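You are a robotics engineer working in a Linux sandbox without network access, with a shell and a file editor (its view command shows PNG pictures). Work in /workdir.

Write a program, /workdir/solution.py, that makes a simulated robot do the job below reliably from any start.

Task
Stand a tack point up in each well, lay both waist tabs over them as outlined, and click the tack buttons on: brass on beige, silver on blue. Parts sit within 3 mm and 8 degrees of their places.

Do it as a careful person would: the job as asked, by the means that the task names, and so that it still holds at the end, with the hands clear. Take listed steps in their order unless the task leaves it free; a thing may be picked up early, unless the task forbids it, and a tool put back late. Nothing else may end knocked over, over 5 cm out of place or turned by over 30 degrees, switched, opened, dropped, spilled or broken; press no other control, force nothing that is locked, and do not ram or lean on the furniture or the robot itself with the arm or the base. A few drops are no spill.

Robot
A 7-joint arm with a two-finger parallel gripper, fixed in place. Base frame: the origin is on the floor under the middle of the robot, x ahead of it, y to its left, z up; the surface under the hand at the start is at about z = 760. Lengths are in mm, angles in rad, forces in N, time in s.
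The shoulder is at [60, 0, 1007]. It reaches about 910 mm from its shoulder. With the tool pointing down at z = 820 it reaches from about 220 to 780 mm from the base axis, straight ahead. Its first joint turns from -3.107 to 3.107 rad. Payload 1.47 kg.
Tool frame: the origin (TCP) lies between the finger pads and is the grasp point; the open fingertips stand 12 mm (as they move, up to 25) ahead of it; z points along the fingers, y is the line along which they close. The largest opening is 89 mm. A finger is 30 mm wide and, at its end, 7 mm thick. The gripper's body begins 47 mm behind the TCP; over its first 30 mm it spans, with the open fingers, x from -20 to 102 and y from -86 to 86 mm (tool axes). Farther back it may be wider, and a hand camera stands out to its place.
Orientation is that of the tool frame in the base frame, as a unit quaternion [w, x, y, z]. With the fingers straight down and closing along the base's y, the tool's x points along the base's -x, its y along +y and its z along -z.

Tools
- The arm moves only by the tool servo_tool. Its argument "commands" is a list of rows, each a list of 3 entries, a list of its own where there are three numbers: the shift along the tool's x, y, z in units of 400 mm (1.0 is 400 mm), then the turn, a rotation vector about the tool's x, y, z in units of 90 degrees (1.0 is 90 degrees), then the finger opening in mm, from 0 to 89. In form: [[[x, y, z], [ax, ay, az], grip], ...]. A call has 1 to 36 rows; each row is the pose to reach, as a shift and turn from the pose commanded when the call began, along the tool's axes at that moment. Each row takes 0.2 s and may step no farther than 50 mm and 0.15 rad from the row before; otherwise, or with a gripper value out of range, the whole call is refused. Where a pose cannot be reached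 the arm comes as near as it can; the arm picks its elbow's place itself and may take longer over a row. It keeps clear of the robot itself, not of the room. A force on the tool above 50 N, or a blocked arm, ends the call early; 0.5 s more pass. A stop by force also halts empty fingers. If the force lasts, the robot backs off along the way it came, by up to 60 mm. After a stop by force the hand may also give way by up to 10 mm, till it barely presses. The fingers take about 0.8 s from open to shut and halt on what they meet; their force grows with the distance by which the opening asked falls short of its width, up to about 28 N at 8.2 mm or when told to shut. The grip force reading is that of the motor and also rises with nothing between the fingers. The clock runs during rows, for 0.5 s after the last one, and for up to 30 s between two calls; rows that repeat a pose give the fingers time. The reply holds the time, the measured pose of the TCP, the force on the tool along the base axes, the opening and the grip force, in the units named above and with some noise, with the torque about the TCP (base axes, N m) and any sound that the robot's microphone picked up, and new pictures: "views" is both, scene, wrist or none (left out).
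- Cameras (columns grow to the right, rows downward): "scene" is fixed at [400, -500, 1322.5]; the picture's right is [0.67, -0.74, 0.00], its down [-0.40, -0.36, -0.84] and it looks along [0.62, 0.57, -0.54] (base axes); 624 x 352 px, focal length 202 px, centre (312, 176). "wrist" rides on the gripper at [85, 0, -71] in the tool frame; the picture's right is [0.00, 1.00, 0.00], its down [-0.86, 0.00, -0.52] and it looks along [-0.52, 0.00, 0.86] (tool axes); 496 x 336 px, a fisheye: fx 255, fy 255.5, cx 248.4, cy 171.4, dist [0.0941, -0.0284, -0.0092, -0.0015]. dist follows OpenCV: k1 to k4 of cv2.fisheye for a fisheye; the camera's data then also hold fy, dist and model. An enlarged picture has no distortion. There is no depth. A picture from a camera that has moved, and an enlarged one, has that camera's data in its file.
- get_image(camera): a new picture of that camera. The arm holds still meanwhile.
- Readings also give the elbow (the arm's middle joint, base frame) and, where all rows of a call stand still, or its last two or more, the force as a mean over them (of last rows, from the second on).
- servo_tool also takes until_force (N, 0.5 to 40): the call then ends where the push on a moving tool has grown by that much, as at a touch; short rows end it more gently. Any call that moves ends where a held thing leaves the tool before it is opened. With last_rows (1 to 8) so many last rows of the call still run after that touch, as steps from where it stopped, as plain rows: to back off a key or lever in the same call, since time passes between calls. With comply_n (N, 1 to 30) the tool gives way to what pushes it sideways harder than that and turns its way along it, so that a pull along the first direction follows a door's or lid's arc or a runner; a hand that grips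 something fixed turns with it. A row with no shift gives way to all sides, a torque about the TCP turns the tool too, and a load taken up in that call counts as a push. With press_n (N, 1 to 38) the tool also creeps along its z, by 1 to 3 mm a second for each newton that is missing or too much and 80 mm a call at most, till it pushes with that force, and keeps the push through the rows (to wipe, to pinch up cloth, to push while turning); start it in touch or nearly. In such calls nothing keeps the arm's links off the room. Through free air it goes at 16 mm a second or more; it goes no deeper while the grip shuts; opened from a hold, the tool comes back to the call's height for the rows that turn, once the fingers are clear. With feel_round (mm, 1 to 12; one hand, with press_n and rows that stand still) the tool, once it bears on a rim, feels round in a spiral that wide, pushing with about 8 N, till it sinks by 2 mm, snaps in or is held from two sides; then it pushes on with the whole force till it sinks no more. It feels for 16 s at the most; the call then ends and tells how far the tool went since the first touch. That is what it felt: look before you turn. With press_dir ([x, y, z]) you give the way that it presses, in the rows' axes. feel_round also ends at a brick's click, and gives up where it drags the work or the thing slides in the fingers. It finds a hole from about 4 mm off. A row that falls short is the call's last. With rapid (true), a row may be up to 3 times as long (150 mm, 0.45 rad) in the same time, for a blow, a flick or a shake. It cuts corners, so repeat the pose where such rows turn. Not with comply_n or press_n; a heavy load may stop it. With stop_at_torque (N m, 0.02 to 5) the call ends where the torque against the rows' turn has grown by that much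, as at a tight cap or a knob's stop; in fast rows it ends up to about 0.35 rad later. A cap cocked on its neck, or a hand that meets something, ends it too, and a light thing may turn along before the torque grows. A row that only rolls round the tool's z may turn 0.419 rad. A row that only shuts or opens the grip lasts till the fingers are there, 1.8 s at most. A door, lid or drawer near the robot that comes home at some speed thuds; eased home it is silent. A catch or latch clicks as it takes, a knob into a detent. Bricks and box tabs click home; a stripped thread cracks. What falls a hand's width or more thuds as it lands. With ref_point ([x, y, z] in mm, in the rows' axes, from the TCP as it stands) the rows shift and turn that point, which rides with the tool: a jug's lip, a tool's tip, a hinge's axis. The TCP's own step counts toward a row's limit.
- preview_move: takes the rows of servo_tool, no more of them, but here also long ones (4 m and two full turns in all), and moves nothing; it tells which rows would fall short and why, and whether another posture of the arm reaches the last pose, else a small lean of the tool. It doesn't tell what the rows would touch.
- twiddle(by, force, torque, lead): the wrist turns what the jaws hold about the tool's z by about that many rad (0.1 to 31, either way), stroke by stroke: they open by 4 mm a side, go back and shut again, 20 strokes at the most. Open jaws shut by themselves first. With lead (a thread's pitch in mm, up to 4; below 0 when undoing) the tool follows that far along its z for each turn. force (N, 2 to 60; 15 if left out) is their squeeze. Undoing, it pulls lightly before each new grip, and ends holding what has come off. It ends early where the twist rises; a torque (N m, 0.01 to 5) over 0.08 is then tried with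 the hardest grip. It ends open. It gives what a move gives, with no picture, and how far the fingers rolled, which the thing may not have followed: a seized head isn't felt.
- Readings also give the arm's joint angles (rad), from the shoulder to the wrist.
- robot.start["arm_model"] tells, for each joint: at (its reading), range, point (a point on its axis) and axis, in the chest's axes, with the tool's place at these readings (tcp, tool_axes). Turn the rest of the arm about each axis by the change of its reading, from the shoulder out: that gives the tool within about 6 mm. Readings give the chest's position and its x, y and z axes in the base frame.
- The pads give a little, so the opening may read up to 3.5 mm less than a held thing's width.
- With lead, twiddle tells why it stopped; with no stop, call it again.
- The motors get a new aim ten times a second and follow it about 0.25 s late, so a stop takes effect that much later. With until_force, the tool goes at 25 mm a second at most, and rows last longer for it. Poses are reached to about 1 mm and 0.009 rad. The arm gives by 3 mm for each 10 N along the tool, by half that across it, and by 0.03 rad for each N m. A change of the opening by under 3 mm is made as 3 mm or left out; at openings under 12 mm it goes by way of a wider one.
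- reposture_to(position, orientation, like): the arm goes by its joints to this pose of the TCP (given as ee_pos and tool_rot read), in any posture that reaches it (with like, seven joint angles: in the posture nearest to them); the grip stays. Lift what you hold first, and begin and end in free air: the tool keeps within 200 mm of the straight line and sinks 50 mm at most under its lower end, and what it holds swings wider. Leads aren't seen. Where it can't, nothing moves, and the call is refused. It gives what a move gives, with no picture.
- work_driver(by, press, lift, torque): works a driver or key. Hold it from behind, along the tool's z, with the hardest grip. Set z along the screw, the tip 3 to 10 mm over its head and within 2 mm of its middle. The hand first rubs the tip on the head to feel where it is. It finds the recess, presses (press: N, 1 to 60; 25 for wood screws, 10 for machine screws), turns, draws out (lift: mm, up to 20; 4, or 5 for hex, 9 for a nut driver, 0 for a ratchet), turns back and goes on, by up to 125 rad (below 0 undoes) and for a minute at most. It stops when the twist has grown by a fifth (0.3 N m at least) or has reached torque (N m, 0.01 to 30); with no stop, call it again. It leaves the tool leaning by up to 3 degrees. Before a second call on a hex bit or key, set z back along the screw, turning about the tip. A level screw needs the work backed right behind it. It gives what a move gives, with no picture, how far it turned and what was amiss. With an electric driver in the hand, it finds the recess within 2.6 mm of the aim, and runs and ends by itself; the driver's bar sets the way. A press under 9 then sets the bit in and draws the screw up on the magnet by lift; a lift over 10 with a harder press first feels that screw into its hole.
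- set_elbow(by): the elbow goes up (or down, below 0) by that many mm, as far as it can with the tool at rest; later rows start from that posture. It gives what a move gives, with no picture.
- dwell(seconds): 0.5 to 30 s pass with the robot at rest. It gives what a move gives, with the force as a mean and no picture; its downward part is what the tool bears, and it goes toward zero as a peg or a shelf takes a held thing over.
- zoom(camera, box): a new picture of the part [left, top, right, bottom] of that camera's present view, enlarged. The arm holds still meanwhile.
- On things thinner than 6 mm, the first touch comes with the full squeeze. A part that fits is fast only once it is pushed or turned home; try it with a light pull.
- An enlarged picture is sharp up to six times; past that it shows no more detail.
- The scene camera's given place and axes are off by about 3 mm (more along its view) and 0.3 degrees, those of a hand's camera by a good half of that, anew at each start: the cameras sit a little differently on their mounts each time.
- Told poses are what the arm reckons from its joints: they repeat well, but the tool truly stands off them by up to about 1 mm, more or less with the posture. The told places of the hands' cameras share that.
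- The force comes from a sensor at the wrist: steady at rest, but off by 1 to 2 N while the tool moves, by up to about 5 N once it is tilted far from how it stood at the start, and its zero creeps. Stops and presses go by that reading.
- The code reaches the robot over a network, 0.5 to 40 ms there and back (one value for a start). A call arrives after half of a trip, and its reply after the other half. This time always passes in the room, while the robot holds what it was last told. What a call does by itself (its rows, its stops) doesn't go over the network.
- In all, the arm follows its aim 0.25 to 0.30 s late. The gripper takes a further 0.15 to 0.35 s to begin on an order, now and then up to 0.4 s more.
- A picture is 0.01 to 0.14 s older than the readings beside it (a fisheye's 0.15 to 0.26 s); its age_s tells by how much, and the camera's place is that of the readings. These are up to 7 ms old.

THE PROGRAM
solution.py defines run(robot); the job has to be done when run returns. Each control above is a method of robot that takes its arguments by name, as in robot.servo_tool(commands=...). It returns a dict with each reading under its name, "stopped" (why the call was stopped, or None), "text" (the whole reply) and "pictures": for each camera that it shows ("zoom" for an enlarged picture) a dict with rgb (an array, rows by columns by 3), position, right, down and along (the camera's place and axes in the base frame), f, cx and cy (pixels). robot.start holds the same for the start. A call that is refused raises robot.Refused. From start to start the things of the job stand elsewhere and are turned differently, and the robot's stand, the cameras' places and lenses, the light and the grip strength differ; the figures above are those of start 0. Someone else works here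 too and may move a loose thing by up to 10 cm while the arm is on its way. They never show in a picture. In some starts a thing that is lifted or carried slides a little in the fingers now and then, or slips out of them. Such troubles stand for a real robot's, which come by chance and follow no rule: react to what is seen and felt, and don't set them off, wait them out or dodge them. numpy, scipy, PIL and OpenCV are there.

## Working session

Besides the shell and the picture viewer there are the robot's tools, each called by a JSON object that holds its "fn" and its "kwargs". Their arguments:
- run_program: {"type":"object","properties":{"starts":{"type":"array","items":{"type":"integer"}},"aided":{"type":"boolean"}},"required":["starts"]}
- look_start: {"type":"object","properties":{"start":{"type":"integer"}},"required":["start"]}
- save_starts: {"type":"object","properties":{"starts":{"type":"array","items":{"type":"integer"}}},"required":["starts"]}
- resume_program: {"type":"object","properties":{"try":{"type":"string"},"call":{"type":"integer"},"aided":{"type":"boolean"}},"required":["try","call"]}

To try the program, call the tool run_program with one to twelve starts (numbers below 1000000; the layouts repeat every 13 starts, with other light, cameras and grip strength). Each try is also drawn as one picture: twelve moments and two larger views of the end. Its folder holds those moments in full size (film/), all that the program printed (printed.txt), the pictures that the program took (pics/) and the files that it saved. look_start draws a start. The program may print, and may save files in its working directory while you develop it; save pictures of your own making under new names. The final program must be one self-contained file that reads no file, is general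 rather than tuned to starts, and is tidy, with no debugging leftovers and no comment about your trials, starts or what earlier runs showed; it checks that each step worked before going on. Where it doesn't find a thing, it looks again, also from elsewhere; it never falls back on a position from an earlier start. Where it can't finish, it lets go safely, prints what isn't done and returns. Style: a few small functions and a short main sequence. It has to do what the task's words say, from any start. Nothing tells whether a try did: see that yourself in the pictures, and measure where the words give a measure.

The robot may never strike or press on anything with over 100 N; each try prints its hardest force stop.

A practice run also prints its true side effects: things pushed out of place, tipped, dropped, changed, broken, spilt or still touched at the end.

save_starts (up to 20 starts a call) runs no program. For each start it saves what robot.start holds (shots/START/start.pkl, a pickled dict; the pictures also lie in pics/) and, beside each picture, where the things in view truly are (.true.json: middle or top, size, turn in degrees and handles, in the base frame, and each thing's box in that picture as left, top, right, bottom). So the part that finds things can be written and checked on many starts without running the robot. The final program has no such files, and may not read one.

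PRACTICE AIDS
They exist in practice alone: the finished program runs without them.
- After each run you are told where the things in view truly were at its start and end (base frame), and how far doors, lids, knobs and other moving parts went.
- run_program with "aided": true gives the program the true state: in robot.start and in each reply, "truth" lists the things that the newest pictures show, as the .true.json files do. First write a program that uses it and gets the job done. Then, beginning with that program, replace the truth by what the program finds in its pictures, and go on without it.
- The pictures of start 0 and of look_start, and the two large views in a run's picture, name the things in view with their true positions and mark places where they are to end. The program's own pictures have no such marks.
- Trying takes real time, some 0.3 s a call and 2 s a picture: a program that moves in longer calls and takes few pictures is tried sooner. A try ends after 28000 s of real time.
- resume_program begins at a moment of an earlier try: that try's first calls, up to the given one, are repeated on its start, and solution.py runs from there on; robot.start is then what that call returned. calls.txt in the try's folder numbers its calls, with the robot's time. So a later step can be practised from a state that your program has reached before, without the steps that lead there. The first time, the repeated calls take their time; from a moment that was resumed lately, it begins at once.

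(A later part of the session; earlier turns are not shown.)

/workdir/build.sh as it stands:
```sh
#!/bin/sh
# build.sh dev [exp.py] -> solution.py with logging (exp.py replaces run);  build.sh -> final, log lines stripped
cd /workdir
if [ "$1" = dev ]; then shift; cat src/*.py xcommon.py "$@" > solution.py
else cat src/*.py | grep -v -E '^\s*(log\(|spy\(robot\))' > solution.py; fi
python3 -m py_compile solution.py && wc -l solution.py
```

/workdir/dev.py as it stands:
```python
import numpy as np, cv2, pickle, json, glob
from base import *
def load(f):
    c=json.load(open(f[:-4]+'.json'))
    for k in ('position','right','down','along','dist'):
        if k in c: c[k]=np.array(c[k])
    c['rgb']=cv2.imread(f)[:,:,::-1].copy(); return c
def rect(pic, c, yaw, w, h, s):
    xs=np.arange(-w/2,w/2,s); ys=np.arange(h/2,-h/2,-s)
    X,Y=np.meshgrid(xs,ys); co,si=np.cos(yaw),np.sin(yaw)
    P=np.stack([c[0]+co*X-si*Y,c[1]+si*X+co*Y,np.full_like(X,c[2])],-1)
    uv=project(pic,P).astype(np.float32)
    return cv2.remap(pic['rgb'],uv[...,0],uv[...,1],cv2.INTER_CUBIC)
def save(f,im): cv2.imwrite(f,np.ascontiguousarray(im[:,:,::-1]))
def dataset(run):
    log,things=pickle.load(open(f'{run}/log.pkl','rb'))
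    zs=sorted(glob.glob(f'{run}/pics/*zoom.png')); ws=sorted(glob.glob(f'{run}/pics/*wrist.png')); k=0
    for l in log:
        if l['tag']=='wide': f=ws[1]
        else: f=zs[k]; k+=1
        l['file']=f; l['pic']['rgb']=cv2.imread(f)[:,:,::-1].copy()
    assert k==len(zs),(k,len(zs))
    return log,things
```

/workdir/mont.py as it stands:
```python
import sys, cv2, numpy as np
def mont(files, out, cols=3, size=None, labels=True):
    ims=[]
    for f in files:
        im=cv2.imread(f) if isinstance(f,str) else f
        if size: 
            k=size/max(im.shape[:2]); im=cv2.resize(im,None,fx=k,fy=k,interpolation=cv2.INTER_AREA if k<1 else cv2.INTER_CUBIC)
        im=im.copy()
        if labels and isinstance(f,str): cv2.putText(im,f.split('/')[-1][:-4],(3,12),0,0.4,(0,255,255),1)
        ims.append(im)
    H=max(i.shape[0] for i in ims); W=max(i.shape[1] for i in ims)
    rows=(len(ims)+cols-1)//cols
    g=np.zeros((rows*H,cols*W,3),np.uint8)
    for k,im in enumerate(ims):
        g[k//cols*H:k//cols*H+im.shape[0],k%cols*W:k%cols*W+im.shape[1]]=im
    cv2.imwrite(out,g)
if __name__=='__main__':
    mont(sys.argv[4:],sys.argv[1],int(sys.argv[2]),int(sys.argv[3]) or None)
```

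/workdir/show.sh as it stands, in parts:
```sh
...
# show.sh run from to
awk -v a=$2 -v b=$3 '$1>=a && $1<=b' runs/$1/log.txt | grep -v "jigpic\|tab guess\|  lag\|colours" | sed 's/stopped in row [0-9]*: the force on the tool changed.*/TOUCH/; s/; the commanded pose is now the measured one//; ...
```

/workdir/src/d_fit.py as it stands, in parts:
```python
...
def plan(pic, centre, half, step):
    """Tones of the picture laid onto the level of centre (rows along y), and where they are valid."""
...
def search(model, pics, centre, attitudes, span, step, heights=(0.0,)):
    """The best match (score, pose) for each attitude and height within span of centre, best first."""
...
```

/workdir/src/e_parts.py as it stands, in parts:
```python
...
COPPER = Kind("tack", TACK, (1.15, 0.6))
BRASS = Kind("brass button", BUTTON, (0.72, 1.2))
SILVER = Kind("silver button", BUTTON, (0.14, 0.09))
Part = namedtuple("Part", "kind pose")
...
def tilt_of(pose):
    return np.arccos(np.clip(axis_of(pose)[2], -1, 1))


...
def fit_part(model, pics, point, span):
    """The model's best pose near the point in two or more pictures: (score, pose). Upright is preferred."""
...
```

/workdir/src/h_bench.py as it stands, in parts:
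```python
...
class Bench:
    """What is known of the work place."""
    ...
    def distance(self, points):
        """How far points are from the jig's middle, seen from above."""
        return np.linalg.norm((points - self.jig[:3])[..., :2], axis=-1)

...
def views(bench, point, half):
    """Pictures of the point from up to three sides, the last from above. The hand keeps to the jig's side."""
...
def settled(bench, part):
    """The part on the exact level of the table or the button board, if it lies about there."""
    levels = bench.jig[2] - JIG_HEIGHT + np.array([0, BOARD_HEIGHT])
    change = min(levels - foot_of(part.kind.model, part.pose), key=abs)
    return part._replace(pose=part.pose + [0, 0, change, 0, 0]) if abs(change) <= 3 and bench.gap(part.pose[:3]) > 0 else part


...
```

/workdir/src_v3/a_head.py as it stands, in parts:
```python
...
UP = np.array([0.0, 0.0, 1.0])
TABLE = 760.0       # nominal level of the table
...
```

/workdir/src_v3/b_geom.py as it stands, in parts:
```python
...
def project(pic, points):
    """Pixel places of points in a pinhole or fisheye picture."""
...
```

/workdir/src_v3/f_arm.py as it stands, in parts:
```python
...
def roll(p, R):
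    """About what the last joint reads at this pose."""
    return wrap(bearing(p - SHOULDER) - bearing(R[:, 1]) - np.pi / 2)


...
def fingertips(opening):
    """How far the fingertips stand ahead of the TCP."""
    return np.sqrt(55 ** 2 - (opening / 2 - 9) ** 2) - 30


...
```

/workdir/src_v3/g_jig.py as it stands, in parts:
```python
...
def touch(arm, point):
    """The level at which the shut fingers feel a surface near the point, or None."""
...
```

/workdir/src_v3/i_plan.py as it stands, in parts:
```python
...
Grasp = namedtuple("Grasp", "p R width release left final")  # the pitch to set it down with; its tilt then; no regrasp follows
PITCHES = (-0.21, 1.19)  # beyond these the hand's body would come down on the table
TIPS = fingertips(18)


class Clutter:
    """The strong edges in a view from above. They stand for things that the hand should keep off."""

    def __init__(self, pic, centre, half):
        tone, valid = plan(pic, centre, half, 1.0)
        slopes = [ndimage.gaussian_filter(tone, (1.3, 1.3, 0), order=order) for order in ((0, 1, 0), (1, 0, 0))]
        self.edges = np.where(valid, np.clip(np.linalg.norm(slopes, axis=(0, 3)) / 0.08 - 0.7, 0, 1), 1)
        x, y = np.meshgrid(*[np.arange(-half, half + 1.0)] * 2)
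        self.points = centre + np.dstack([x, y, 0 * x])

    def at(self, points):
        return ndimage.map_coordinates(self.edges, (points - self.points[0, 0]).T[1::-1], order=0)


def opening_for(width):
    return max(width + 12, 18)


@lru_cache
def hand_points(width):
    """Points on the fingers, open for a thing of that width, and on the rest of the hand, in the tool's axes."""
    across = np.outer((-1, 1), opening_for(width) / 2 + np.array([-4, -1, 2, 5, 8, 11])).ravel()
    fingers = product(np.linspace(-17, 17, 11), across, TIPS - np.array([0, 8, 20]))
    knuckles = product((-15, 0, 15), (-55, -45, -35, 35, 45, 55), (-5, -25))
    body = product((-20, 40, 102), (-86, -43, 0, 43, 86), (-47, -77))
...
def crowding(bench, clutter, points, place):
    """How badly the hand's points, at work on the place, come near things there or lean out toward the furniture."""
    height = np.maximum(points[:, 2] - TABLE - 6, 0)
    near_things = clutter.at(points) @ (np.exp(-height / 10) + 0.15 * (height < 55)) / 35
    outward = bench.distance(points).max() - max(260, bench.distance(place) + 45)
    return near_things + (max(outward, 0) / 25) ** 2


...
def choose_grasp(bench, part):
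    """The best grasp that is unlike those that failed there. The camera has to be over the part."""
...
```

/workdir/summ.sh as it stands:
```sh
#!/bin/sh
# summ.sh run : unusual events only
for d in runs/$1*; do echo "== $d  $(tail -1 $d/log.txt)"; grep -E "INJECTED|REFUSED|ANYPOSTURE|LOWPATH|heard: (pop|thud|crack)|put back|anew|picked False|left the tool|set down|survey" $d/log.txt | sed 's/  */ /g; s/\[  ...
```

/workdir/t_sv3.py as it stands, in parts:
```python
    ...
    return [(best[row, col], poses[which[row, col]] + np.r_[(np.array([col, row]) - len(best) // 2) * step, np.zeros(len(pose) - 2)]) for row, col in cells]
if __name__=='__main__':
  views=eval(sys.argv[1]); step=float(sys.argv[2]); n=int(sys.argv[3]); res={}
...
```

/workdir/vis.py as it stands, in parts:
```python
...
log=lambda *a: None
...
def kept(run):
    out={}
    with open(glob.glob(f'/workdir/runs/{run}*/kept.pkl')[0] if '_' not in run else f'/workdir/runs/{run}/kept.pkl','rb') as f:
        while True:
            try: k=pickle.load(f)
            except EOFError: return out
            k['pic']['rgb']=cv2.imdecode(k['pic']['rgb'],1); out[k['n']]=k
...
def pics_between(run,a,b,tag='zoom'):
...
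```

```bash
cd /workdir && cat > t_gset.py <<'E'
from vis import *
import os
out=[]
runs=[r for r in sorted(os.listdir('runs')) if r[:3] in ('019','020','023','024','034','035') and os.path.exists(f'runs/{r}/kept.pkl')]
for run in runs:
    L=open(f'runs/{run}/log.txt').read().splitlines()
    cams={}
    for f in glob.glob(f'runs/{run}/pics/*_zoom.json'):
        cams[int(f.split('/')[-1].split('_')[0])]={k:np.array(v) for k,v in json.load(open(f)).items()}
    ns=sorted(cams); last=0; jig=None; ident=None; cnt=0
    for i,l in enumerate(L):
        if ' cal [' in l: jig=np.r_[np.array(l.split('[')[3].split(']')[0].split(),float),0,0]
        if ' jig anew' in l: jig=np.array(l.split('[')[1].split(']')[0].split(),float)
        if ' identify ' in l: ident=l
        if re.search(r'^\s*\d+\s+\d+ grasp ',l):
            P=np.array(ident.split('[')[1].split(']')[0].split(),float); call=int(l.split()[0])
            tilt=float(ident.split(']')[1].split()[0]); name=' '.join(ident.split('[')[0].split()[5:])
            got=None
            for n in ns:
                if n<=max(last,call-1) or n>call*1.25+20 or n-1 not in cams: continue
                c,c0=cams[n],cams[n-1]
                if np.linalg.norm(c['position']-c0['position'])<3 and c['f']<0.6*c0['f'] and np.linalg.norm(np.cross(P-c['position'],c['along']))<25: got=n;break
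            if got is None: continue
            last=got
            pic=pics_between(run,got,got)[0]
            kind={k.name:k for k in (COPPER,BRASS,SILVER)}[name]
            if tilt<6: part=Part(kind,np.r_[P,0,0])
            else:
                pics=pics_between(run,got-8,got-1)[-3:]
                s,pose=fit_part(kind.model,pics,P,4); part=Part(kind,pose)
            b=Bench(None); b.jig=jig; part=settled(b,part)
            after=[x for x in L[i+1:i+9] if 'lower' in x or 'picked' in x][:2]
            pic['rgb']=cv2.imencode('.jpg',pic['rgb'],[cv2.IMWRITE_JPEG_QUALITY,97, cv2.IMWRITE_JPEG_SAMPLING_FACTOR, cv2.IMWRITE_JPEG_SAMPLING_FACTOR_444])[1]
            out.append(dict(run=run,call=call,n=got,jig=jig,name=name,pose=part.pose,pic=pic,line=l,after=after)); cnt+=1
    print(run,cnt,sum(' grasp ' in l for l in L),flush=True)
pickle.dump(out,open('gset.pkl','wb'))
E
timeout 570 python3 t_gset.py 2>&1 | tail -40
```

```text
020_start41 14 14
020_start45 16 16
020_start47 23 23
020_start50 18 18
023_start40 13 13
023_start43 12 12
023_start44 16 16
023_start46 22 22
023_start48 15 15
023_start49 14 14
024_start52 12 12
024_start53 8 8
024_start56 8 8
024_start62 13 13
034_start64 13 13
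034_start65 15 15
034_start68 17 17
034_start73 15 15
035_start66 13 14
035_start67 15 15
035_start69 13 13
035_start70 15 15
035_start71 16 16
035_start72 14 14
```

```bash
cd /workdir && cat > t_gs.py <<'E'
from vis import *
G=pickle.load(open('gset.pkl','rb'))
KINDS={k.name:k for k in (COPPER,BRASS,SILVER)}
class A:
    def __init__(s,pic): s.pic=pic
    def look(s,*a): return s.pic
def setup(g):
    pic=dict(g['pic']); pic['rgb']=cv2.imdecode(pic['rgb'],1)
    b=Bench(A(pic)); b.jig=g['jig']
    return b,Part(KINDS[g['name']],g['pose']),pic
def foot(gr):
    o=opening_for(gr.width)/2
    return gr.p+np.array(list(product(np.linspace(-15,15,16),np.outer((-1,1),o+np.array([-3,0,2,4,7])).ravel(),[TIPS])))@gr.R.T
def draw(g,pic,grs,cols=((0,255,0),(255,255,0)),txt=''):
    place=g['pose'][:3]; s=np.arange(-45,45.1,.375); x,y=np.meshgrid(s,s); P=place+np.dstack([x,y,0*x])
    im=cv2.remap(pic['rgb'],project(pic,P).astype(np.float32),None,cv2.INTER_LINEAR)[:,:,::-1].copy()
    for gr,col in zip(grs,cols):
        o=opening_for(gr.width)/2
        for sgn in (-1,1):
            c=gr.p+np.array([[-15,sgn*o,TIPS],[15,sgn*o,TIPS],[15,sgn*(o+7),TIPS],[-15,sgn*(o+7),TIPS]])@gr.R.T
            cv2.polylines(im,[np.round((c-place)[:,:2]/.375+120).astype(np.int32)],True,col,1)
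    im=im[::-1].copy(); cv2.putText(im,txt,(2,12),0,.38,(255,255,255)); return im
def sheet(ims,name,n=5):
    while len(ims)%n: ims.append(ims[0]*0)
    cv2.imwrite(name,np.vstack([np.hstack(ims[i:i+n]) for i in range(0,len(ims),n)]))
if __name__=='__main__':
    out=[]
    for i,g in enumerate(G):
        b,part,pic=setup(g); gr=choose_grasp(b,part); place=part.pose[:3]
        tone,valid=plan(pic,place,110,1.0)
        sl=np.array([ndimage.gaussian_filter(tone,(1.3,1.3,0),order=o) for o in ((0,1,0),(1,0,0))])
        lum=np.linalg.norm(sl[...,0],axis=0); chr_=np.linalg.norm(sl[...,1:],axis=(0,3))
        x,y=np.meshgrid(*[np.arange(-110,111.)]*2); m=np.hypot(x,y)>=part.kind.model.radius+3.5
        P=foot(gr); P=P[P[:,2]<TABLE+14]
        f=lambda a: ndimage.map_coordinates(a*m,((P-place)[:,:2]+110).T[::-1],order=1).max() if len(P) else 0
        out.append((i,f(lum),f(chr_),gr))
    pickle.dump([(i,a,b,tuple(gr)) for i,a,b,gr in out],open('gold.pkl','wb'))
E
time python3 t_gs.py; python3 - <<'E'
from t_gs import *
O=pickle.load(open('gold.pkl','rb'))
a=np.array([o[1:3] for o in O]); print(np.percentile(a,[10,25,50,75,90,97],axis=0))
O.sort(key=lambda o:-np.hypot(o[1],o[2]))
ims=[]
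for i,l,c,gr in O[:30]:
    g=G[i]; b,part,pic=setup(g); ims.append(draw(g,pic,[Grasp(*gr)],txt='%d %s L%.2f C%.2f'%(i,g['run'][-7:],l,c)))
sheet(ims,'v/a.png',6)
E
```

```text
[[0.03 0.02]
 [0.05 0.02]
 [0.07 0.03]
 [0.11 0.06]
 [0.14 0.27]
 [0.16 0.35]]
real	1m42.332s
user	1m40.731s
sys	0m0.793s
```

View /workdir/v/a.png

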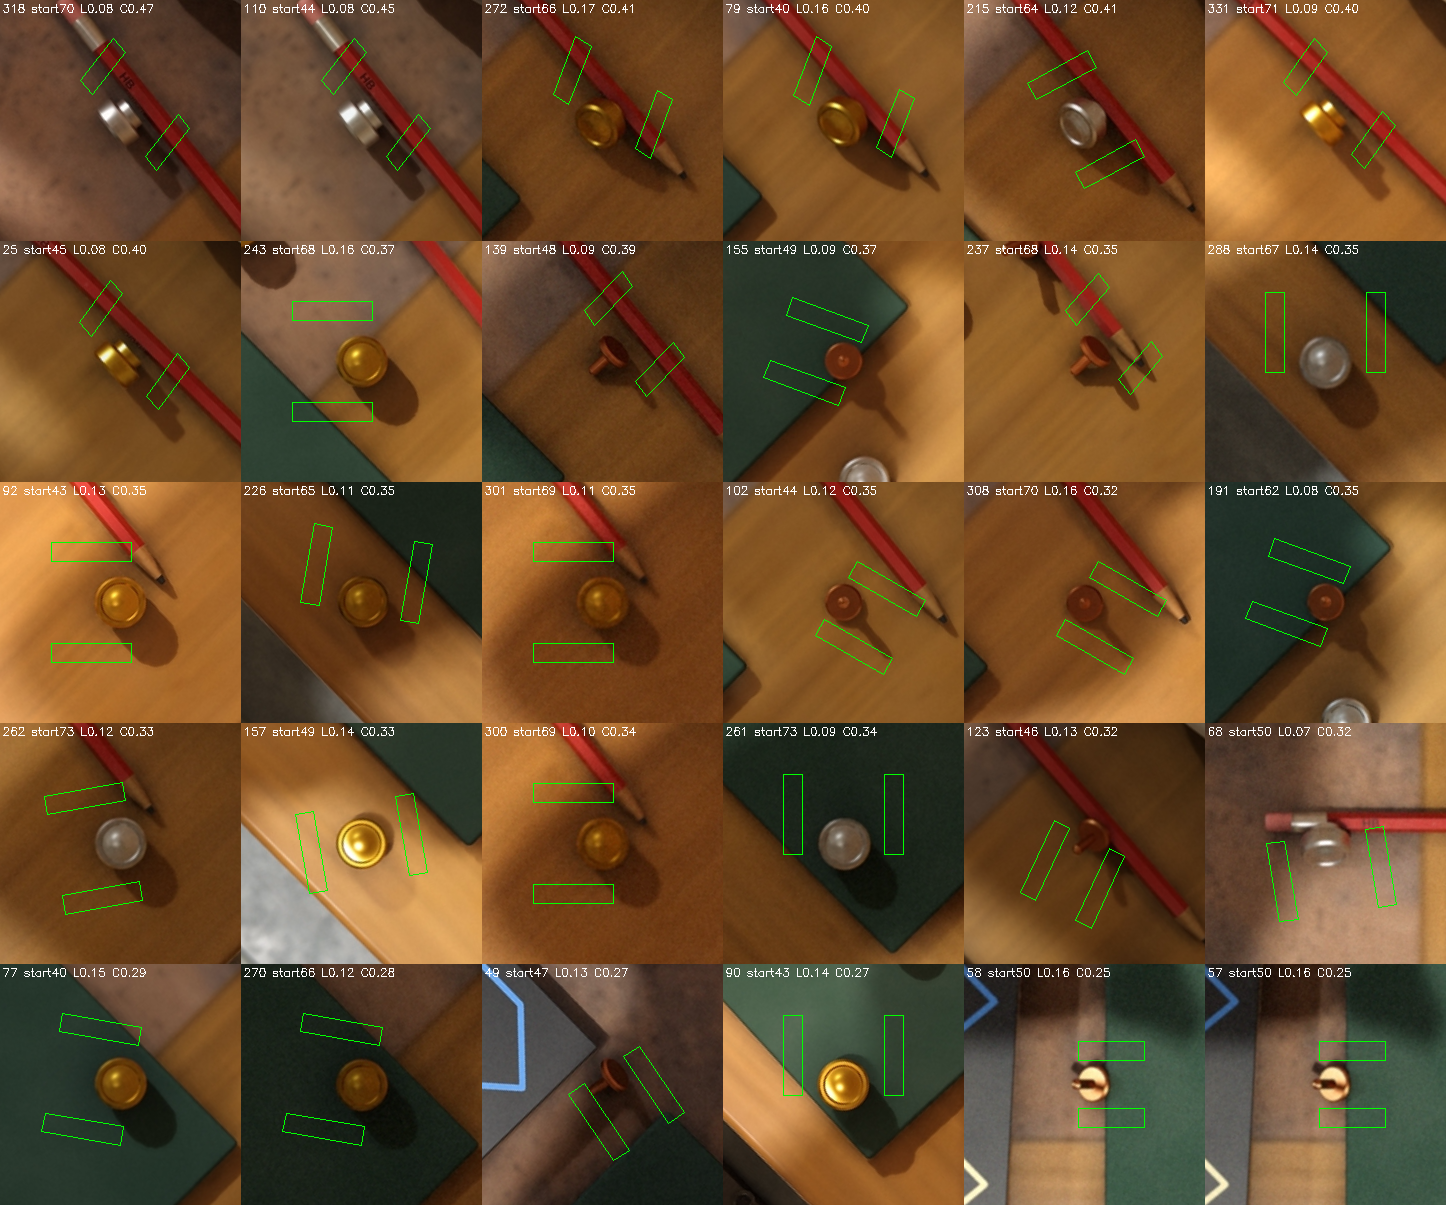

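```bash
cd /workdir
cat > t_h.py <<'E'
from t_gs import *
def three(g): return pics_between(g['run'],g['n']-8,g['n']-1)[-3:]
def relief(pics, centre, half=42):
    levels=np.arange(-1.5,22,1.5); match=[]
    for h in levels:
        slopes=[]
        for pic in pics:
            tone,valid=plan(pic,centre+h*UP,half,0.7)
            g=np.concatenate([ndimage.gaussian_filter(tone,(1,1,0),order=o) for o in ((0,1,0),(1,0,0))],-1)
            slopes.append(g*valid[...,None]/np.sqrt((g**2).sum(-1,keepdims=True)+0.04**2))
        match.append(ndimage.gaussian_filter(sum((s*slopes[-1]).sum(-1) for s in slopes[:-1])/(len(pics)-1),1.5))
    return levels,np.array(match)
if __name__=='__main__':
    ims=[]
    for i in (318,272,215,331,139,237,300,262,123,68,155,243):
        g=G[i]; b,part,pic=setup(g); pics=three(g); c=np.r_[part.pose[:2],g['jig'][2]-13]
        levels,m=relief(pics,c)
        h=levels[m.argmax(0)]; conf=m.max(0)-m[:3].max(0)
        s=np.arange(-42,42.1,.35); x,y=np.meshgrid(s,s); P=c+np.dstack([x,y,0*x+4])
        im=cv2.remap(pics[-1]['rgb'],project(pics[-1],P).astype(np.float32),None,cv2.INTER_LINEAR)[::-1,:,::-1]
        col=cv2.applyColorMap(np.clip(h*12,0,255).astype(np.uint8),cv2.COLORMAP_TURBO)*np.clip(conf/0.25,0,1)[...,None]
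        ims+= [im,cv2.resize(col.astype(np.uint8),im.shape[:2],interpolation=0)[::-1]]
    sheet(ims,'v/a.png',6)
E
time python3 t_h.py
```

```text
real	0m3.206s
user	0m2.801s
sys	0m0.568s
```

View /workdir/v/a.png

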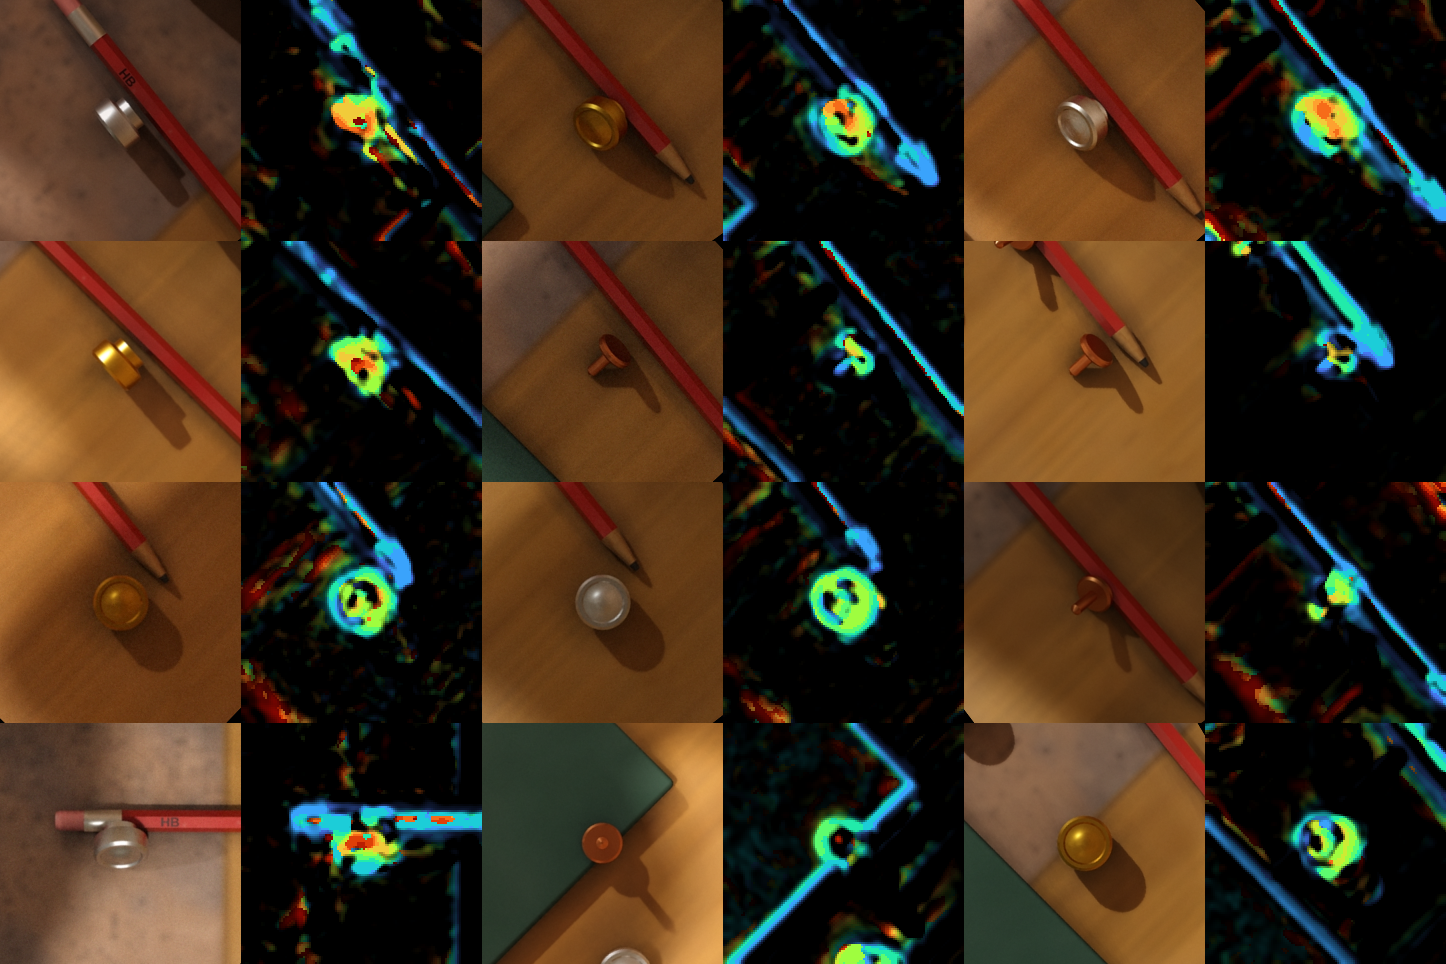

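```bash
cd /workdir && cat > t_pen2.py <<'E'
from t_gs import *
def pencil(pic,centre,dbg=None):
    tone,valid=plan(pic,centre,110,1.0)
    red=tone[...,1]-tone[...,2]
    labels,n=ndimage.label(valid&(red>1.3))
    if dbg is not None: dbg.append(red)
    if n==0: return None
    k=np.bincount(labels.ravel())[1:].argmax()+1
    pts=np.argwhere(labels==k)[:,::-1]-110.
    if len(pts)<20: return None
    m=pts.mean(0); u,s,vt=np.linalg.svd(pts-m,full_matrices=False); t=(pts-m)@vt[0]
    sizes=np.sort(np.bincount(labels.ravel())[1:])[::-1]
    return centre[:2]+m,vt[0],t.min(),t.max(),s[1]/np.sqrt(len(pts))*np.sqrt(12),np.median(red[labels==k]),len(pts),sizes[1] if n>1 else 0,np.percentile(red[valid&(ndimage.distance_transform_edt(labels!=k)>4)],99.9)
if __name__=='__main__':
    R=[]
    for i,g in enumerate(G):
        b,part,pic=setup(g); r=pencil(pic,np.r_[part.pose[:2],TABLE+5])
        if r is not None: R.append((i,g['run'][-7:],r))
    a=np.array([[i,r[3]-r[2],*r[4:]] for i,_,r in R])
    print(len(a)); print(np.percentile(a,[0,3,10,25,50,75,90,97,100],axis=0))
    for i,run,r in R:
        if r[3]-r[2]<40 or r[4]>9 or r[4]<6 or r[7]>30: print(i,run,G[i]['name'],r[0]-G[i]['pose'][:2],np.array([r[3]-r[2],*r[4:]]))
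E
python3 t_pen2.py
```

```text
111
[[   0.     20.51    6.29    1.75  127.      0.      0.4 ]
 [  14.6    23.82    6.4     1.89  150.8     0.      0.43]
 [  39.     31.22    6.72    1.96  208.      0.      0.49]
 [  63.5    33.82    6.97    2.    224.5     0.      0.76]
 [ 142.     72.06    7.18    2.04  507.      0.      0.86]
 [ 260.5   134.11    7.34    2.09  878.      0.5     0.99]
 [ 308.    135.54    7.41    2.14  958.      6.      1.08]
 [ 340.4   135.87    7.53    2.19  995.4    13.1     1.1 ]
 [ 349.    136.01    7.67    2.29 1008.     26.      1.13]]
0 start41 tack [55.42 99.97] [ 29.39   7.33   1.95 200.     0.     0.76]
10 start41 silver button [ 93.15 -40.67] [ 37.64   7.35   1.94 273.     0.     1.02]
31 start47 tack [ 58.15 100.65] [ 26.9    7.43   1.97 189.     2.     0.84]
37 start47 tack [101.09  24.09] [ 33.23   7.38   2.03 225.     6.     1.07]
38 start47 tack [101.04  23.92] [ 33.82   7.39   2.05 225.     6.     1.09]
39 start47 tack [101.05  23.94] [ 32.86   7.31   2.04 221.     6.     1.07]
40 start47 tack [101.06  23.97] [ 32.84   7.34   2.   221.     7.     1.09]
41 start47 tack [101.08  24.07] [ 33.01   7.3    2.04 221.     6.     1.08]
42 start47 tack [101.02  23.97] [ 32.87   7.24   2.09 219.     7.     1.07]
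43 start47 tack [101.04  23.86] [ 32.84   7.28   2.05 220.     6.     1.07]
44 start47 tack [101.1   24.17] [ 32.86   7.41   2.03 222.     4.     1.09]
45 start47 tack [101.08  24.01] [ 32.88   7.31   2.09 221.     6.     1.09]
46 start47 tack [101.18  24.14] [ 33.01   7.38   2.02 222.     6.     1.09]
47 start47 tack [100.97  24.45] [ 33.22   7.27   2.02 219.     6.     1.09]
48 start47 tack [101.02  23.81] [ 33.82   7.31   2.04 224.     6.     1.08]
49 start47 tack [101.15  24.25] [ 33.21   7.37   2.03 222.     6.     1.1 ]
50 start47 tack [101.09  23.99] [ 32.87   7.11   2.04 215.     5.     1.07]
51 start47 tack [101.08  24.13] [ 33.01   7.33   2.06 221.     7.     1.08]
52 start47 tack [101.14  23.98] [ 33.01   7.35   2.04 222.    10.     1.11]
59 start50 tack [100.92  36.35] [ 22.51   6.53   2.   130.     0.     0.74]
97 start44 tack [104.85 -25.35] [ 20.51   7.05   2.01 127.     0.     0.81]
99 start44 tack [62.01 99.62] [ 29.62   7.25   2.01 204.     0.     0.78]
144 start48 brass button [101.31 -30.53] [ 31.22   7.4    2.07 211.     0.     0.94]
162 start49 silver button [ 75.69 103.06] [ 21.12   7.47   2.07 143.     0.     0.49]
214 start64 silver button [101.52 -18.16] [ 32.01   7.38   2.09 211.     0.     0.92]
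247 start68 silver button [65.62 99.69] [ 30.39   6.73   1.91 193.     0.     0.4 ]
250 start73 tack [ 58.05 100.49] [ 28.02   7.42   2.07 192.     0.     0.84]
278 start67 tack [56.29 99.8 ] [ 28.42   7.02   2.02 191.     0.     0.77]
287 start67 silver button [ 93.79 -42.02] [ 38.92   7.23   2.1  278.     0.     0.96]
292 start69 tack [101.7   66.92] [ 37.59   6.29   2.26 169.     1.     0.98]
306 start70 tack [104.77 -25.76] [ 21.71   7.16   2.01 136.     0.     0.9 ]
311 start70 tack [61.59 99.47] [ 30.27   7.3    2.09 208.     0.     0.85]
```

```bash
cd /workdir && cat > t_pen3.py <<'E'
from t_pen2 import *
def clearance(r,gr,ext=20):
    m,d,a,b=r[:4]
    o=opening_for(gr.width)/2
    ys=np.outer((-1,1),np.linspace(gr.width/2,o+7,8)).ravel()
    P=gr.p+np.array(list(product(np.linspace(-15,15,16),ys,fingertips(2*o)-np.arange(0,22,3.))))@gr.R.T
    t=np.clip((P[:,:2]-m)@d,a-ext,b+ext)
    h=np.linalg.norm(P[:,:2]-m-t[:,None]*d,axis=1)
    return np.hypot(h,np.maximum(P[:,2]-TABLE-3.6,0)).min()-4
def descr(gr,place): return 'w%.0f pitch %.0f rel %.0f left %.0f x %.0f roll %.1f'%(gr.width,np.degrees(np.arctan2(gr.R[2,0],-gr.R[2,2])),np.degrees(gr.release),np.degrees(gr.left),((place-gr.p)@gr.R)[0],roll(gr.p,gr.R))
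if __name__=='__main__':
    O=pickle.load(open('gold.pkl','rb'))
    for i,g in enumerate(G):
        b,part,pic=setup(g); r=pencil(pic,np.r_[part.pose[:2],TABLE+4])
        if r is None: continue
        gr=Grasp(*O[i][3]); c=clearance(r,gr)
        if c<4: print(i,g['run'][-2:],g['name'][:6],'tilt %.0f'%np.degrees(tilt_of(part.pose)),'clear %.1f'%c,descr(gr,part.pose[:3]),'|',re.sub(r'\s+',' ',' '.join(x[9:] for x in g['after'])).replace('stopped in row','TOUCH')[:40])
E
python3 t_pen3.py
```

```text
92 43 brass  tilt 0 clear -3.5 w19 pitch 0 rel 0 left 0 x -11 roll -2.3 |  lower [0.08 0.82 2.18] picked True 18.7
102 44 tack tilt 0 clear 3.1 w4 pitch -10 rel -10 left 0 x 12 roll -2.1 |  lower [-0.13 -0.27 0.29] picked True 3.
139 48 tack tilt 118 clear 3.9 w14 pitch 48 rel -12 left 58 x -18 roll 0.1 |  lower [ 0.34 -0.45 -0.37] picked True 1
237 68 tack tilt 117 clear 2.1 w14 pitch 53 rel -12 left 53 x -18 roll -0.2 |  lower [0.1 0.04 0.21] picked True 14.10
262 73 silver tilt 0 clear -0.3 w19 pitch -10 rel -10 left 0 x -10 roll -2.6 |  lower [-0.2 -0.11 0.41] picked True 18.
300 69 brass  tilt 0 clear -3.6 w19 pitch 0 rel 0 left 0 x -11 roll -2.3 |  lower [0.86 0.75 2.89] TOUCH 13: the fo
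301 69 brass  tilt 0 clear -3.5 w19 pitch 0 rel 0 left 0 x -11 roll -2.3 |  lower [0.48 0.02 1.15] TOUCH 14: the fo
308 70 tack tilt 0 clear 1.7 w4 pitch -10 rel -10 left 0 x 12 roll -2.1 |  lower [-0.37 0.51 0.27] picked True 4.0
```

```bash
cd /workdir && rm -rf src_v4 && cp -r src src_v4 && python3 - <<'E'
p='src/i_plan.py'; s=open(p).read()
s=s.replace('''        self.points = centre + np.dstack([x, y, 0 * x])

''','''        self.points = centre + np.dstack([x, y, 0 * x])
        blobs, _ = ndimage.label(valid & (tone[..., 1] - tone[..., 2] > 1.4))
        self.pencil = pencil_axis(self.points[blobs == 1 + np.bincount(blobs.ravel(), minlength=2)[1:].argmax()])

''')
s=s.replace('''class Clutter:
    """The strong edges in a view from above. They stand for things that the hand should keep off."""
''','''def pencil_axis(paint):
    """The middle, direction and half length of a pencil that has its red paint at these points, or None."""
    if len(paint) < 100:
        return None
    along = np.linalg.svd(paint - paint.mean(0), full_matrices=False)[2][0]
    spread = (paint - paint.mean(0)) @ along
    return paint.mean(0) + (spread.min() + spread.max()) / 2 * along, along, np.ptp(spread) / 2 + PENCIL_ENDS


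class Clutter:
    """What the hand should keep off, in a view from above: things with strong edges, and above all
    the pencil, which rolls at the lightest touch."""
''')
s=s.replace('''order=0)


def opening_for''','''order=0)

    def from_pencil(self, points):
        """How near these points come to the pencil on their way down."""
        if self.pencil is None:
            return np.inf
        middle, along, half = self.pencil
        off = points - middle - np.clip((points - middle) @ along, -half, half)[:, None] * along
        off[:, 2] = np.maximum(points[:, 2] - TABLE - PENCIL_RADIUS, 0)
        return np.linalg.norm(off, axis=1).min() - PENCIL_RADIUS


def opening_for''')
s=s.replace('''    return near_things + (max(outward, 0) / 25) ** 2
''','''    return near_things + (max(outward, 0) / 25) ** 2 + 1.5 * max(1.5 - clutter.from_pencil(points), 0)
''')
s=s.replace('''TIPS = fingertips(18)
''','''TIPS = fingertips(18)
PENCIL_RADIUS, PENCIL_ENDS = 3.9, 17.0  # its ends go that far beyond its paint
''')
open(p,'w').write(s)
E
cat > t_pen4.py <<'E'
from t_pen3 import *
O=pickle.load(open('gold.pkl','rb')); ims=[]
for i,g in enumerate(G):
    b,part,pic=setup(g); r=pencil(pic,np.r_[part.pose[:2],TABLE+4])
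    if r is None: continue
    old=Grasp(*O[i][3])
    if clearance(r,old)>12: continue
    gr=choose_grasp(b,part); P=part.pose[:3]
    out=lambda q:b.distance(q.p+hand_points(q.width)@q.R.T).max()-max(260,b.distance(P)+45)
    if np.abs(gr.p-old.p).max()>0.01:
        print(i,g['run'][-2:],g['name'][:6],'tilt %.0f'%np.degrees(tilt_of(part.pose)),'OLD %.1f'%clearance(r,old),descr(old,P),'out %.0f'%out(old),'| NEW %.1f'%clearance(r,gr),descr(gr,P),'out %.0f'%out(gr))
        ims.append(draw(g,pic,[old,gr],txt=str(i)))
    else: print(i,'same %.1f'%clearance(r,gr))
sheet(ims,'v/a.png',5)
E
python3 t_pen4.py
```

```text
11 same 4.5
25 same 4.1
63 same 6.0
68 same 4.0
69 same 4.5
79 same 6.6
92 43 brass  tilt 0 OLD -3.5 w19 pitch 0 rel 0 left 0 x -11 roll -2.3 out 7 | NEW 2.9 w19 pitch 0 rel 0 left 0 x 11 roll -0.4 out 50
102 44 tack tilt 0 OLD 3.1 w4 pitch -10 rel -10 left 0 x 12 roll -2.1 out 2 | NEW 7.8 w4 pitch 50 rel 50 left 0 x -13 roll 0.7 out 1
110 same 5.6
123 same 6.3
131 same 8.7
139 same 3.9
159 same 6.4
211 same 8.6
215 same 4.1
237 same 2.1
240 same 5.3
259 same 11.5
262 73 silver tilt 0 OLD -0.3 w19 pitch -10 rel -10 left 0 x -10 roll -2.6 out 8 | NEW 2.9 w19 pitch 50 rel 50 left 0 x -12 roll 0.3 out 32
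272 same 6.2
289 same 5.9
300 69 brass  tilt 0 OLD -3.6 w19 pitch 0 rel 0 left 0 x -11 roll -2.3 out 7 | NEW 2.7 w19 pitch 0 rel 0 left 0 x 11 roll -0.4 out 50
301 69 brass  tilt 0 OLD -3.5 w19 pitch 0 rel 0 left 0 x -11 roll -2.3 out 7 | NEW 2.8 w19 pitch 0 rel 0 left 0 x 11 roll -0.4 out 50
308 70 tack tilt 0 OLD 1.7 w4 pitch -10 rel -10 left 0 x 12 roll -2.1 out 1 | NEW 6.9 w4 pitch 50 rel 50 left 0 x -13 roll 0.7 out 2
318 same 4.8
331 same 4.6
341 same 6.4
349 same 8.3
```

View /workdir/v/a.png

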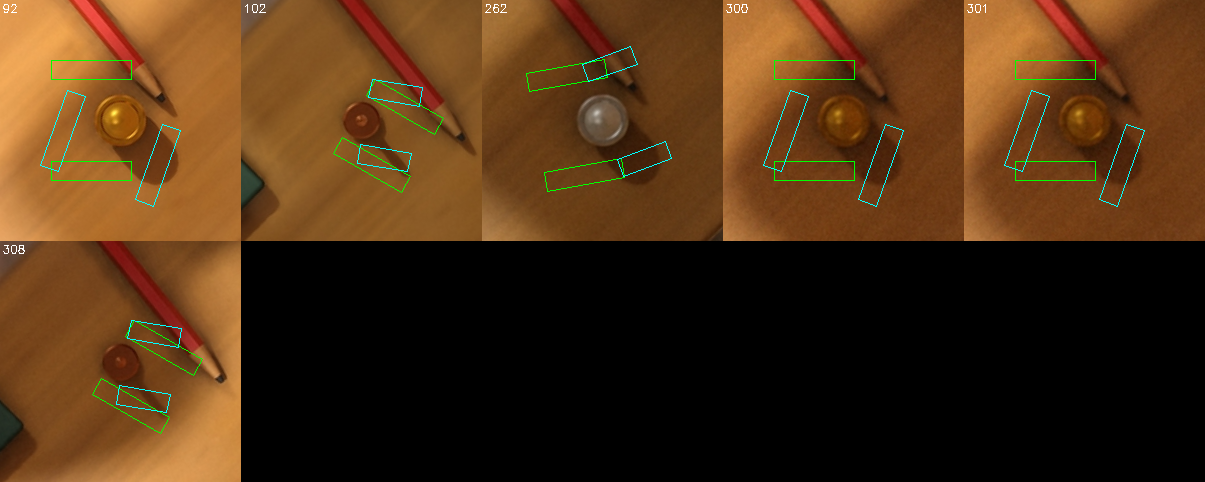

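```bash
cd /workdir && ./build.sh dev
```

```text
1355 solution.py
```

{"fn": "run_program", "kwargs": {"starts": [82,86,83]}}

```text
start 82: the program ran to its end; ended at 1121 s after 740 calls; force stops 0; side effects: none; picture: runs/036_start82/film.png
truly, at the start (base frame, mm): button jig middle [192.0, 545.0, 766.0], turned -45.0 degrees; beige waist tab middle [84.0, 650.0, 774.0], turned 50.0 degrees; copper tack middle [38.0, 525.0, 767.0], turned 41.0 degrees; copper tack middle [402.0, 473.0, 767.0], turned -66.0 degrees; copper tack middle [362.0, 409.0, 773.0], turned -105.0 degrees; blue waist tab middle [29.0, 696.0, 774.0], turned 50.0 degrees; copper tack middle [344.0, 602.0, 767.0], turned 134.0 degrees; copper tack middle [94.0, 478.0, 767.0], turned 48.0 degrees; copper tack middle [110.0, 452.0, 767.0], turned 132.0 degrees; brass tack button middle [428.0, 421.0, 765.0], turned 109.0 degrees; brass tack button middle [272.0, 285.0, 771.0], turned -149.0 degrees; brass tack button middle [478.0, 433.0, 765.0], turned 57.0 degrees; silver tack button middle [291.0, 350.0, 771.0], turned -152.0 degrees; silver tack button middle [200.0, 406.0, 765.0], turned 52.0 degrees; silver tack button middle [281.0, 405.0, 771.0], turned 122.0 degrees; green button board middle [310.0, 366.0, 763.0], turned -48.0 degrees
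truly, at the end (base frame, mm): button jig middle [192.0, 545.0, 766.0], turned -45.0 degrees; beige waist tab middle [168.0, 519.0, 775.0], turned -45.0 degrees; blue waist tab middle [216.0, 566.0, 775.0], turned -45.0 degrees; brass tack button middle [197.0, 491.0, 783.0], turned 23.0 degrees; brass tack button middle [131.0, 557.0, 783.0], turned 163.0 degrees; brass tack button middle [158.0, 529.0, 783.0], turned 32.0 degrees; silver tack button middle [245.0, 539.0, 783.0], turned 132.0 degrees; silver tack button middle [207.0, 577.0, 783.0], turned 15.0 degrees; silver tack button middle [178.0, 606.0, 783.0], turned 36.0 degrees; denim patch middle [244.0, 693.0, 763.0], its own corners [[192.0, 678.0, 761.0], [255.0, 650.0, 761.0], [295.0, 707.0, 761.0], [233.0, 736.0, 761.0]], 100% lying open; twill facing strip middle [350.0, 671.0, 763.0], its own corners [[251.0, 629.0, 761.0], [290.0, 587.0, 761.0], [444.0, 716.0, 766.0], [407.0, 758.0, 761.0]], 100% lying open; green button board middle [310.0, 366.0, 763.0], turned -48.0 degrees; pencil middle [438.0, 509.0, 764.0], turned -51.0 degrees; tab rest middle [54.0, 670.0, 766.0], turned -40.0 degrees; empty bobbin middle [302.0, 776.0, 770.0], turned -45.0 degrees; black bobbin middle [337.0, 766.0, 770.0], turned -45.0 degrees
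truly, parts that move: sliders drawer slides from 0 (shut) to 110 (open) mm: 0 at the start, 0 to 0 on the way, 0 at the end; thimbles drawer slides from 0 (shut) to 110 (open) mm: 0 at the start, 0 to 0 on the way, 0 at the end; spares drawer slides from 0 (shut) to 110 (open) mm: 0 at the start, 0 to 0 on the way, 0 at the end; pins drawer slides from 0 (shut) to 110 (open) mm: 0 at the start, 0 to 0 on the way, 0 at the end

start 86: the program ran to its end; ended at 1393 s after 887 calls; force stops 0; side effects: none; picture: runs/036_start86/film.png
truly, at the start (base frame, mm): button jig middle [374.0, 589.0, 766.0], turned -46.0 degrees; beige waist tab middle [220.0, 641.0, 774.0], turned 51.0 degrees; copper tack middle [562.0, 489.0, 773.0], turned 153.0 degrees; copper tack middle [317.0, 468.0, 767.0], turned 72.0 degrees; copper tack middle [594.0, 397.0, 767.0], turned -23.0 degrees; blue waist tab middle [163.0, 686.0, 774.0], turned 51.0 degrees; copper tack middle [235.0, 562.0, 767.0], turned -75.0 degrees; copper tack middle [511.0, 339.0, 767.0], turned 166.0 degrees; copper tack middle [462.0, 498.0, 773.0], turned -161.0 degrees; brass tack button middle [345.0, 440.0, 765.0], turned -10.0 degrees; brass tack button middle [261.0, 523.0, 765.0], turned 42.0 degrees; brass tack button middle [631.0, 436.0, 765.0], turned -168.0 degrees; silver tack button middle [443.0, 367.0, 771.0], turned 169.0 degrees; silver tack button middle [659.0, 464.0, 765.0], turned 135.0 degrees; silver tack button middle [548.0, 563.0, 765.0], turned 84.0 degrees; green button board middle [485.0, 436.0, 763.0], turned -45.0 degrees
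truly, at the end (base frame, mm): button jig middle [374.0, 590.0, 766.0], turned -46.0 degrees; beige waist tab middle [350.0, 563.0, 775.0], turned -46.0 degrees; blue waist tab middle [399.0, 611.0, 775.0], turned -46.0 degrees; brass tack button middle [313.0, 602.0, 783.0], turned -100.0 degrees; brass tack button middle [341.0, 574.0, 783.0], turned -44.0 degrees; brass tack button middle [378.0, 535.0, 783.0], turned 66.0 degrees; silver tack button middle [427.0, 583.0, 783.0], turned 122.0 degrees; silver tack button middle [389.0, 621.0, 783.0], turned 117.0 degrees; silver tack button middle [362.0, 650.0, 783.0], turned 146.0 degrees; denim patch middle [421.0, 728.0, 763.0], its own corners [[368.0, 714.0, 761.0], [432.0, 685.0, 761.0], [471.0, 743.0, 761.0], [409.0, 771.0, 761.0]], 100% lying open; twill facing strip middle [527.0, 706.0, 763.0], its own corners [[428.0, 665.0, 761.0], [467.0, 622.0, 761.0], [621.0, 751.0, 766.0], [584.0, 793.0, 761.0]], 100% lying open; green button board middle [485.0, 436.0, 763.0], turned -45.0 degrees; pencil middle [615.0, 544.0, 764.0], turned -51.0 degrees; empty bobbin middle [479.0, 811.0, 770.0], turned -45.0 degrees; black bobbin middle [514.0, 801.0, 770.0], turned -45.0 degrees; bobbin dish middle [495.0, 806.0, 769.0], turned -45.0 degrees
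truly, parts that move: sliders drawer slides from 0 (shut) to 110 (open) mm: 0 at the start, 0 to 0 on the way, 0 at the end; spares drawer slides from 0 (shut) to 110 (open) mm: 0 at the start, 0 to 0 on the way, 0 at the end; pins drawer slides from 0 (shut) to 110 (open) mm: 0 at the start, 0 to 0 on the way, 0 at the end

start 83: the program ran to its end; ended at 1251 s after 819 calls; force stops 0; side effects: none; picture: runs/036_start83/film.png
truly, at the start (base frame, mm): button jig middle [439.0, 439.0, 766.0], turned -45.0 degrees; beige waist tab middle [303.0, 519.0, 774.0], turned 45.0 degrees; blue waist tab middle [252.0, 570.0, 774.0], turned 45.0 degrees; brass tack button middle [316.0, 402.0, 765.0], turned 104.0 degrees; brass tack button middle [395.0, 277.0, 765.0], turned 16.0 degrees; brass tack button middle [465.0, 191.0, 765.0], turned 103.0 degrees; silver tack button middle [632.0, 223.0, 765.0], turned -164.0 degrees; silver tack button middle [654.0, 424.0, 769.0], turned -51.0 degrees; silver tack button middle [579.0, 445.0, 765.0], turned -58.0 degrees; tab rest middle [274.0, 542.0, 766.0], turned -45.0 degrees
truly, at the end (base frame, mm): button jig middle [439.0, 439.0, 766.0], turned -45.0 degrees; beige waist tab middle [414.0, 414.0, 775.0], turned -45.0 degrees; blue waist tab middle [463.0, 461.0, 775.0], turned -45.0 degrees; brass tack button middle [444.0, 386.0, 783.0], turned 48.0 degrees; brass tack button middle [378.0, 452.0, 783.0], turned 14.0 degrees; brass tack button middle [406.0, 424.0, 783.0], turned 68.0 degrees; silver tack button middle [454.0, 472.0, 783.0], turned 113.0 degrees; silver tack button middle [492.0, 434.0, 783.0], turned 77.0 degrees; silver tack button middle [426.0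, 500.0, 783.0], turned -141.0 degrees; denim patch middle [492.0, 587.0, 763.0], its own corners [[439.0, 572.0, 761.0], [502.0, 544.0, 761.0], [542.0, 602.0, 761.0], [480.0, 630.0, 761.0]], 100% lying open; green button board middle [556.0, 294.0, 763.0], turned -45.0 degrees; twill facing strip middle [598.0, 565.0, 763.0], its own corners [[499.0, 524.0, 761.0], [537.0, 481.0, 761.0], [692.0, 610.0, 766.0], [654.0, 652.0, 761.0]], 100% lying open; pencil middle [686.0, 403.0, 764.0], turned -51.0 degrees; empty bobbin middle [549.0, 670.0, 770.0], turned -45.0 degrees; black bobbin middle [585.0, 660.0, 770.0], turned -45.0 degrees; tab rest middle [274.0, 542.0, 766.0], turned -45.0 degrees
```

```bash
cd /workdir; ./summ.sh 036; grep -h " grasp " runs/036_start82/log.txt runs/036_start86/log.txt | sed 's/  */ /g' | awk '$4>1.2' | cut -c1-120; cat check.py
```

```text
== runs/036_start82   740 1121 end
   survey:  69
== runs/036_start83   818 1252 end
   survey:  72
   REFUSED:  423
   set:  249 746
== runs/036_start86   887 1393 end
   put:  603
   survey:  69
   set:  659 744
 489 728 grasp 4.46 0.16 w 18.90 pitch 0.00 rel 0.00 left 0.00 roll -0.42 [11. 0. 23.15]
 640 979 grasp 2.01 1.62 w 18.90 pitch 10.00 rel 10.00 left 0.00 roll -0.72 [-0.3 -0. 23.12]
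 725 1117 grasp 4.71 2.28 w 18.90 pitch 50.00 rel 50.00 left 0.00 roll 0.31 [-12.34 0. 22.52]
# check.py "<end truth line>" ... : distance of tabs and buttons from their places on the jig
import re,sys,numpy as np
for line in sys.stdin:
    T=[(n.strip(),np.array(c.split(','),float),float(a)) for n,c,a in re.findall(r'([a-z ]+) middle \[([^\]]+)\], turned (-?[\d.]+)',line)]
    if not T: continue
    _,J,a=next(t for t in T if 'jig' in t[0]); c,s=np.cos(np.radians(a)),np.sin(np.radians(a)); out=[]
    for n,p,b in T:
        l=(p-J)[:2]@[[c,-s],[s,c]]
        if 'waist' in n: out.append('%s %.1f %.1f'%(n[:4],l[0]-1.5,l[1]-(34 if 'blue' in n else -34)))
        if 'tack button' in n: out.append('%.1f'%min(np.hypot(l[0]-x,l[1]-(34 if 'silver' in n else -34)) for x in (-52,-12,42)))
    print(' | '.join(out))
```

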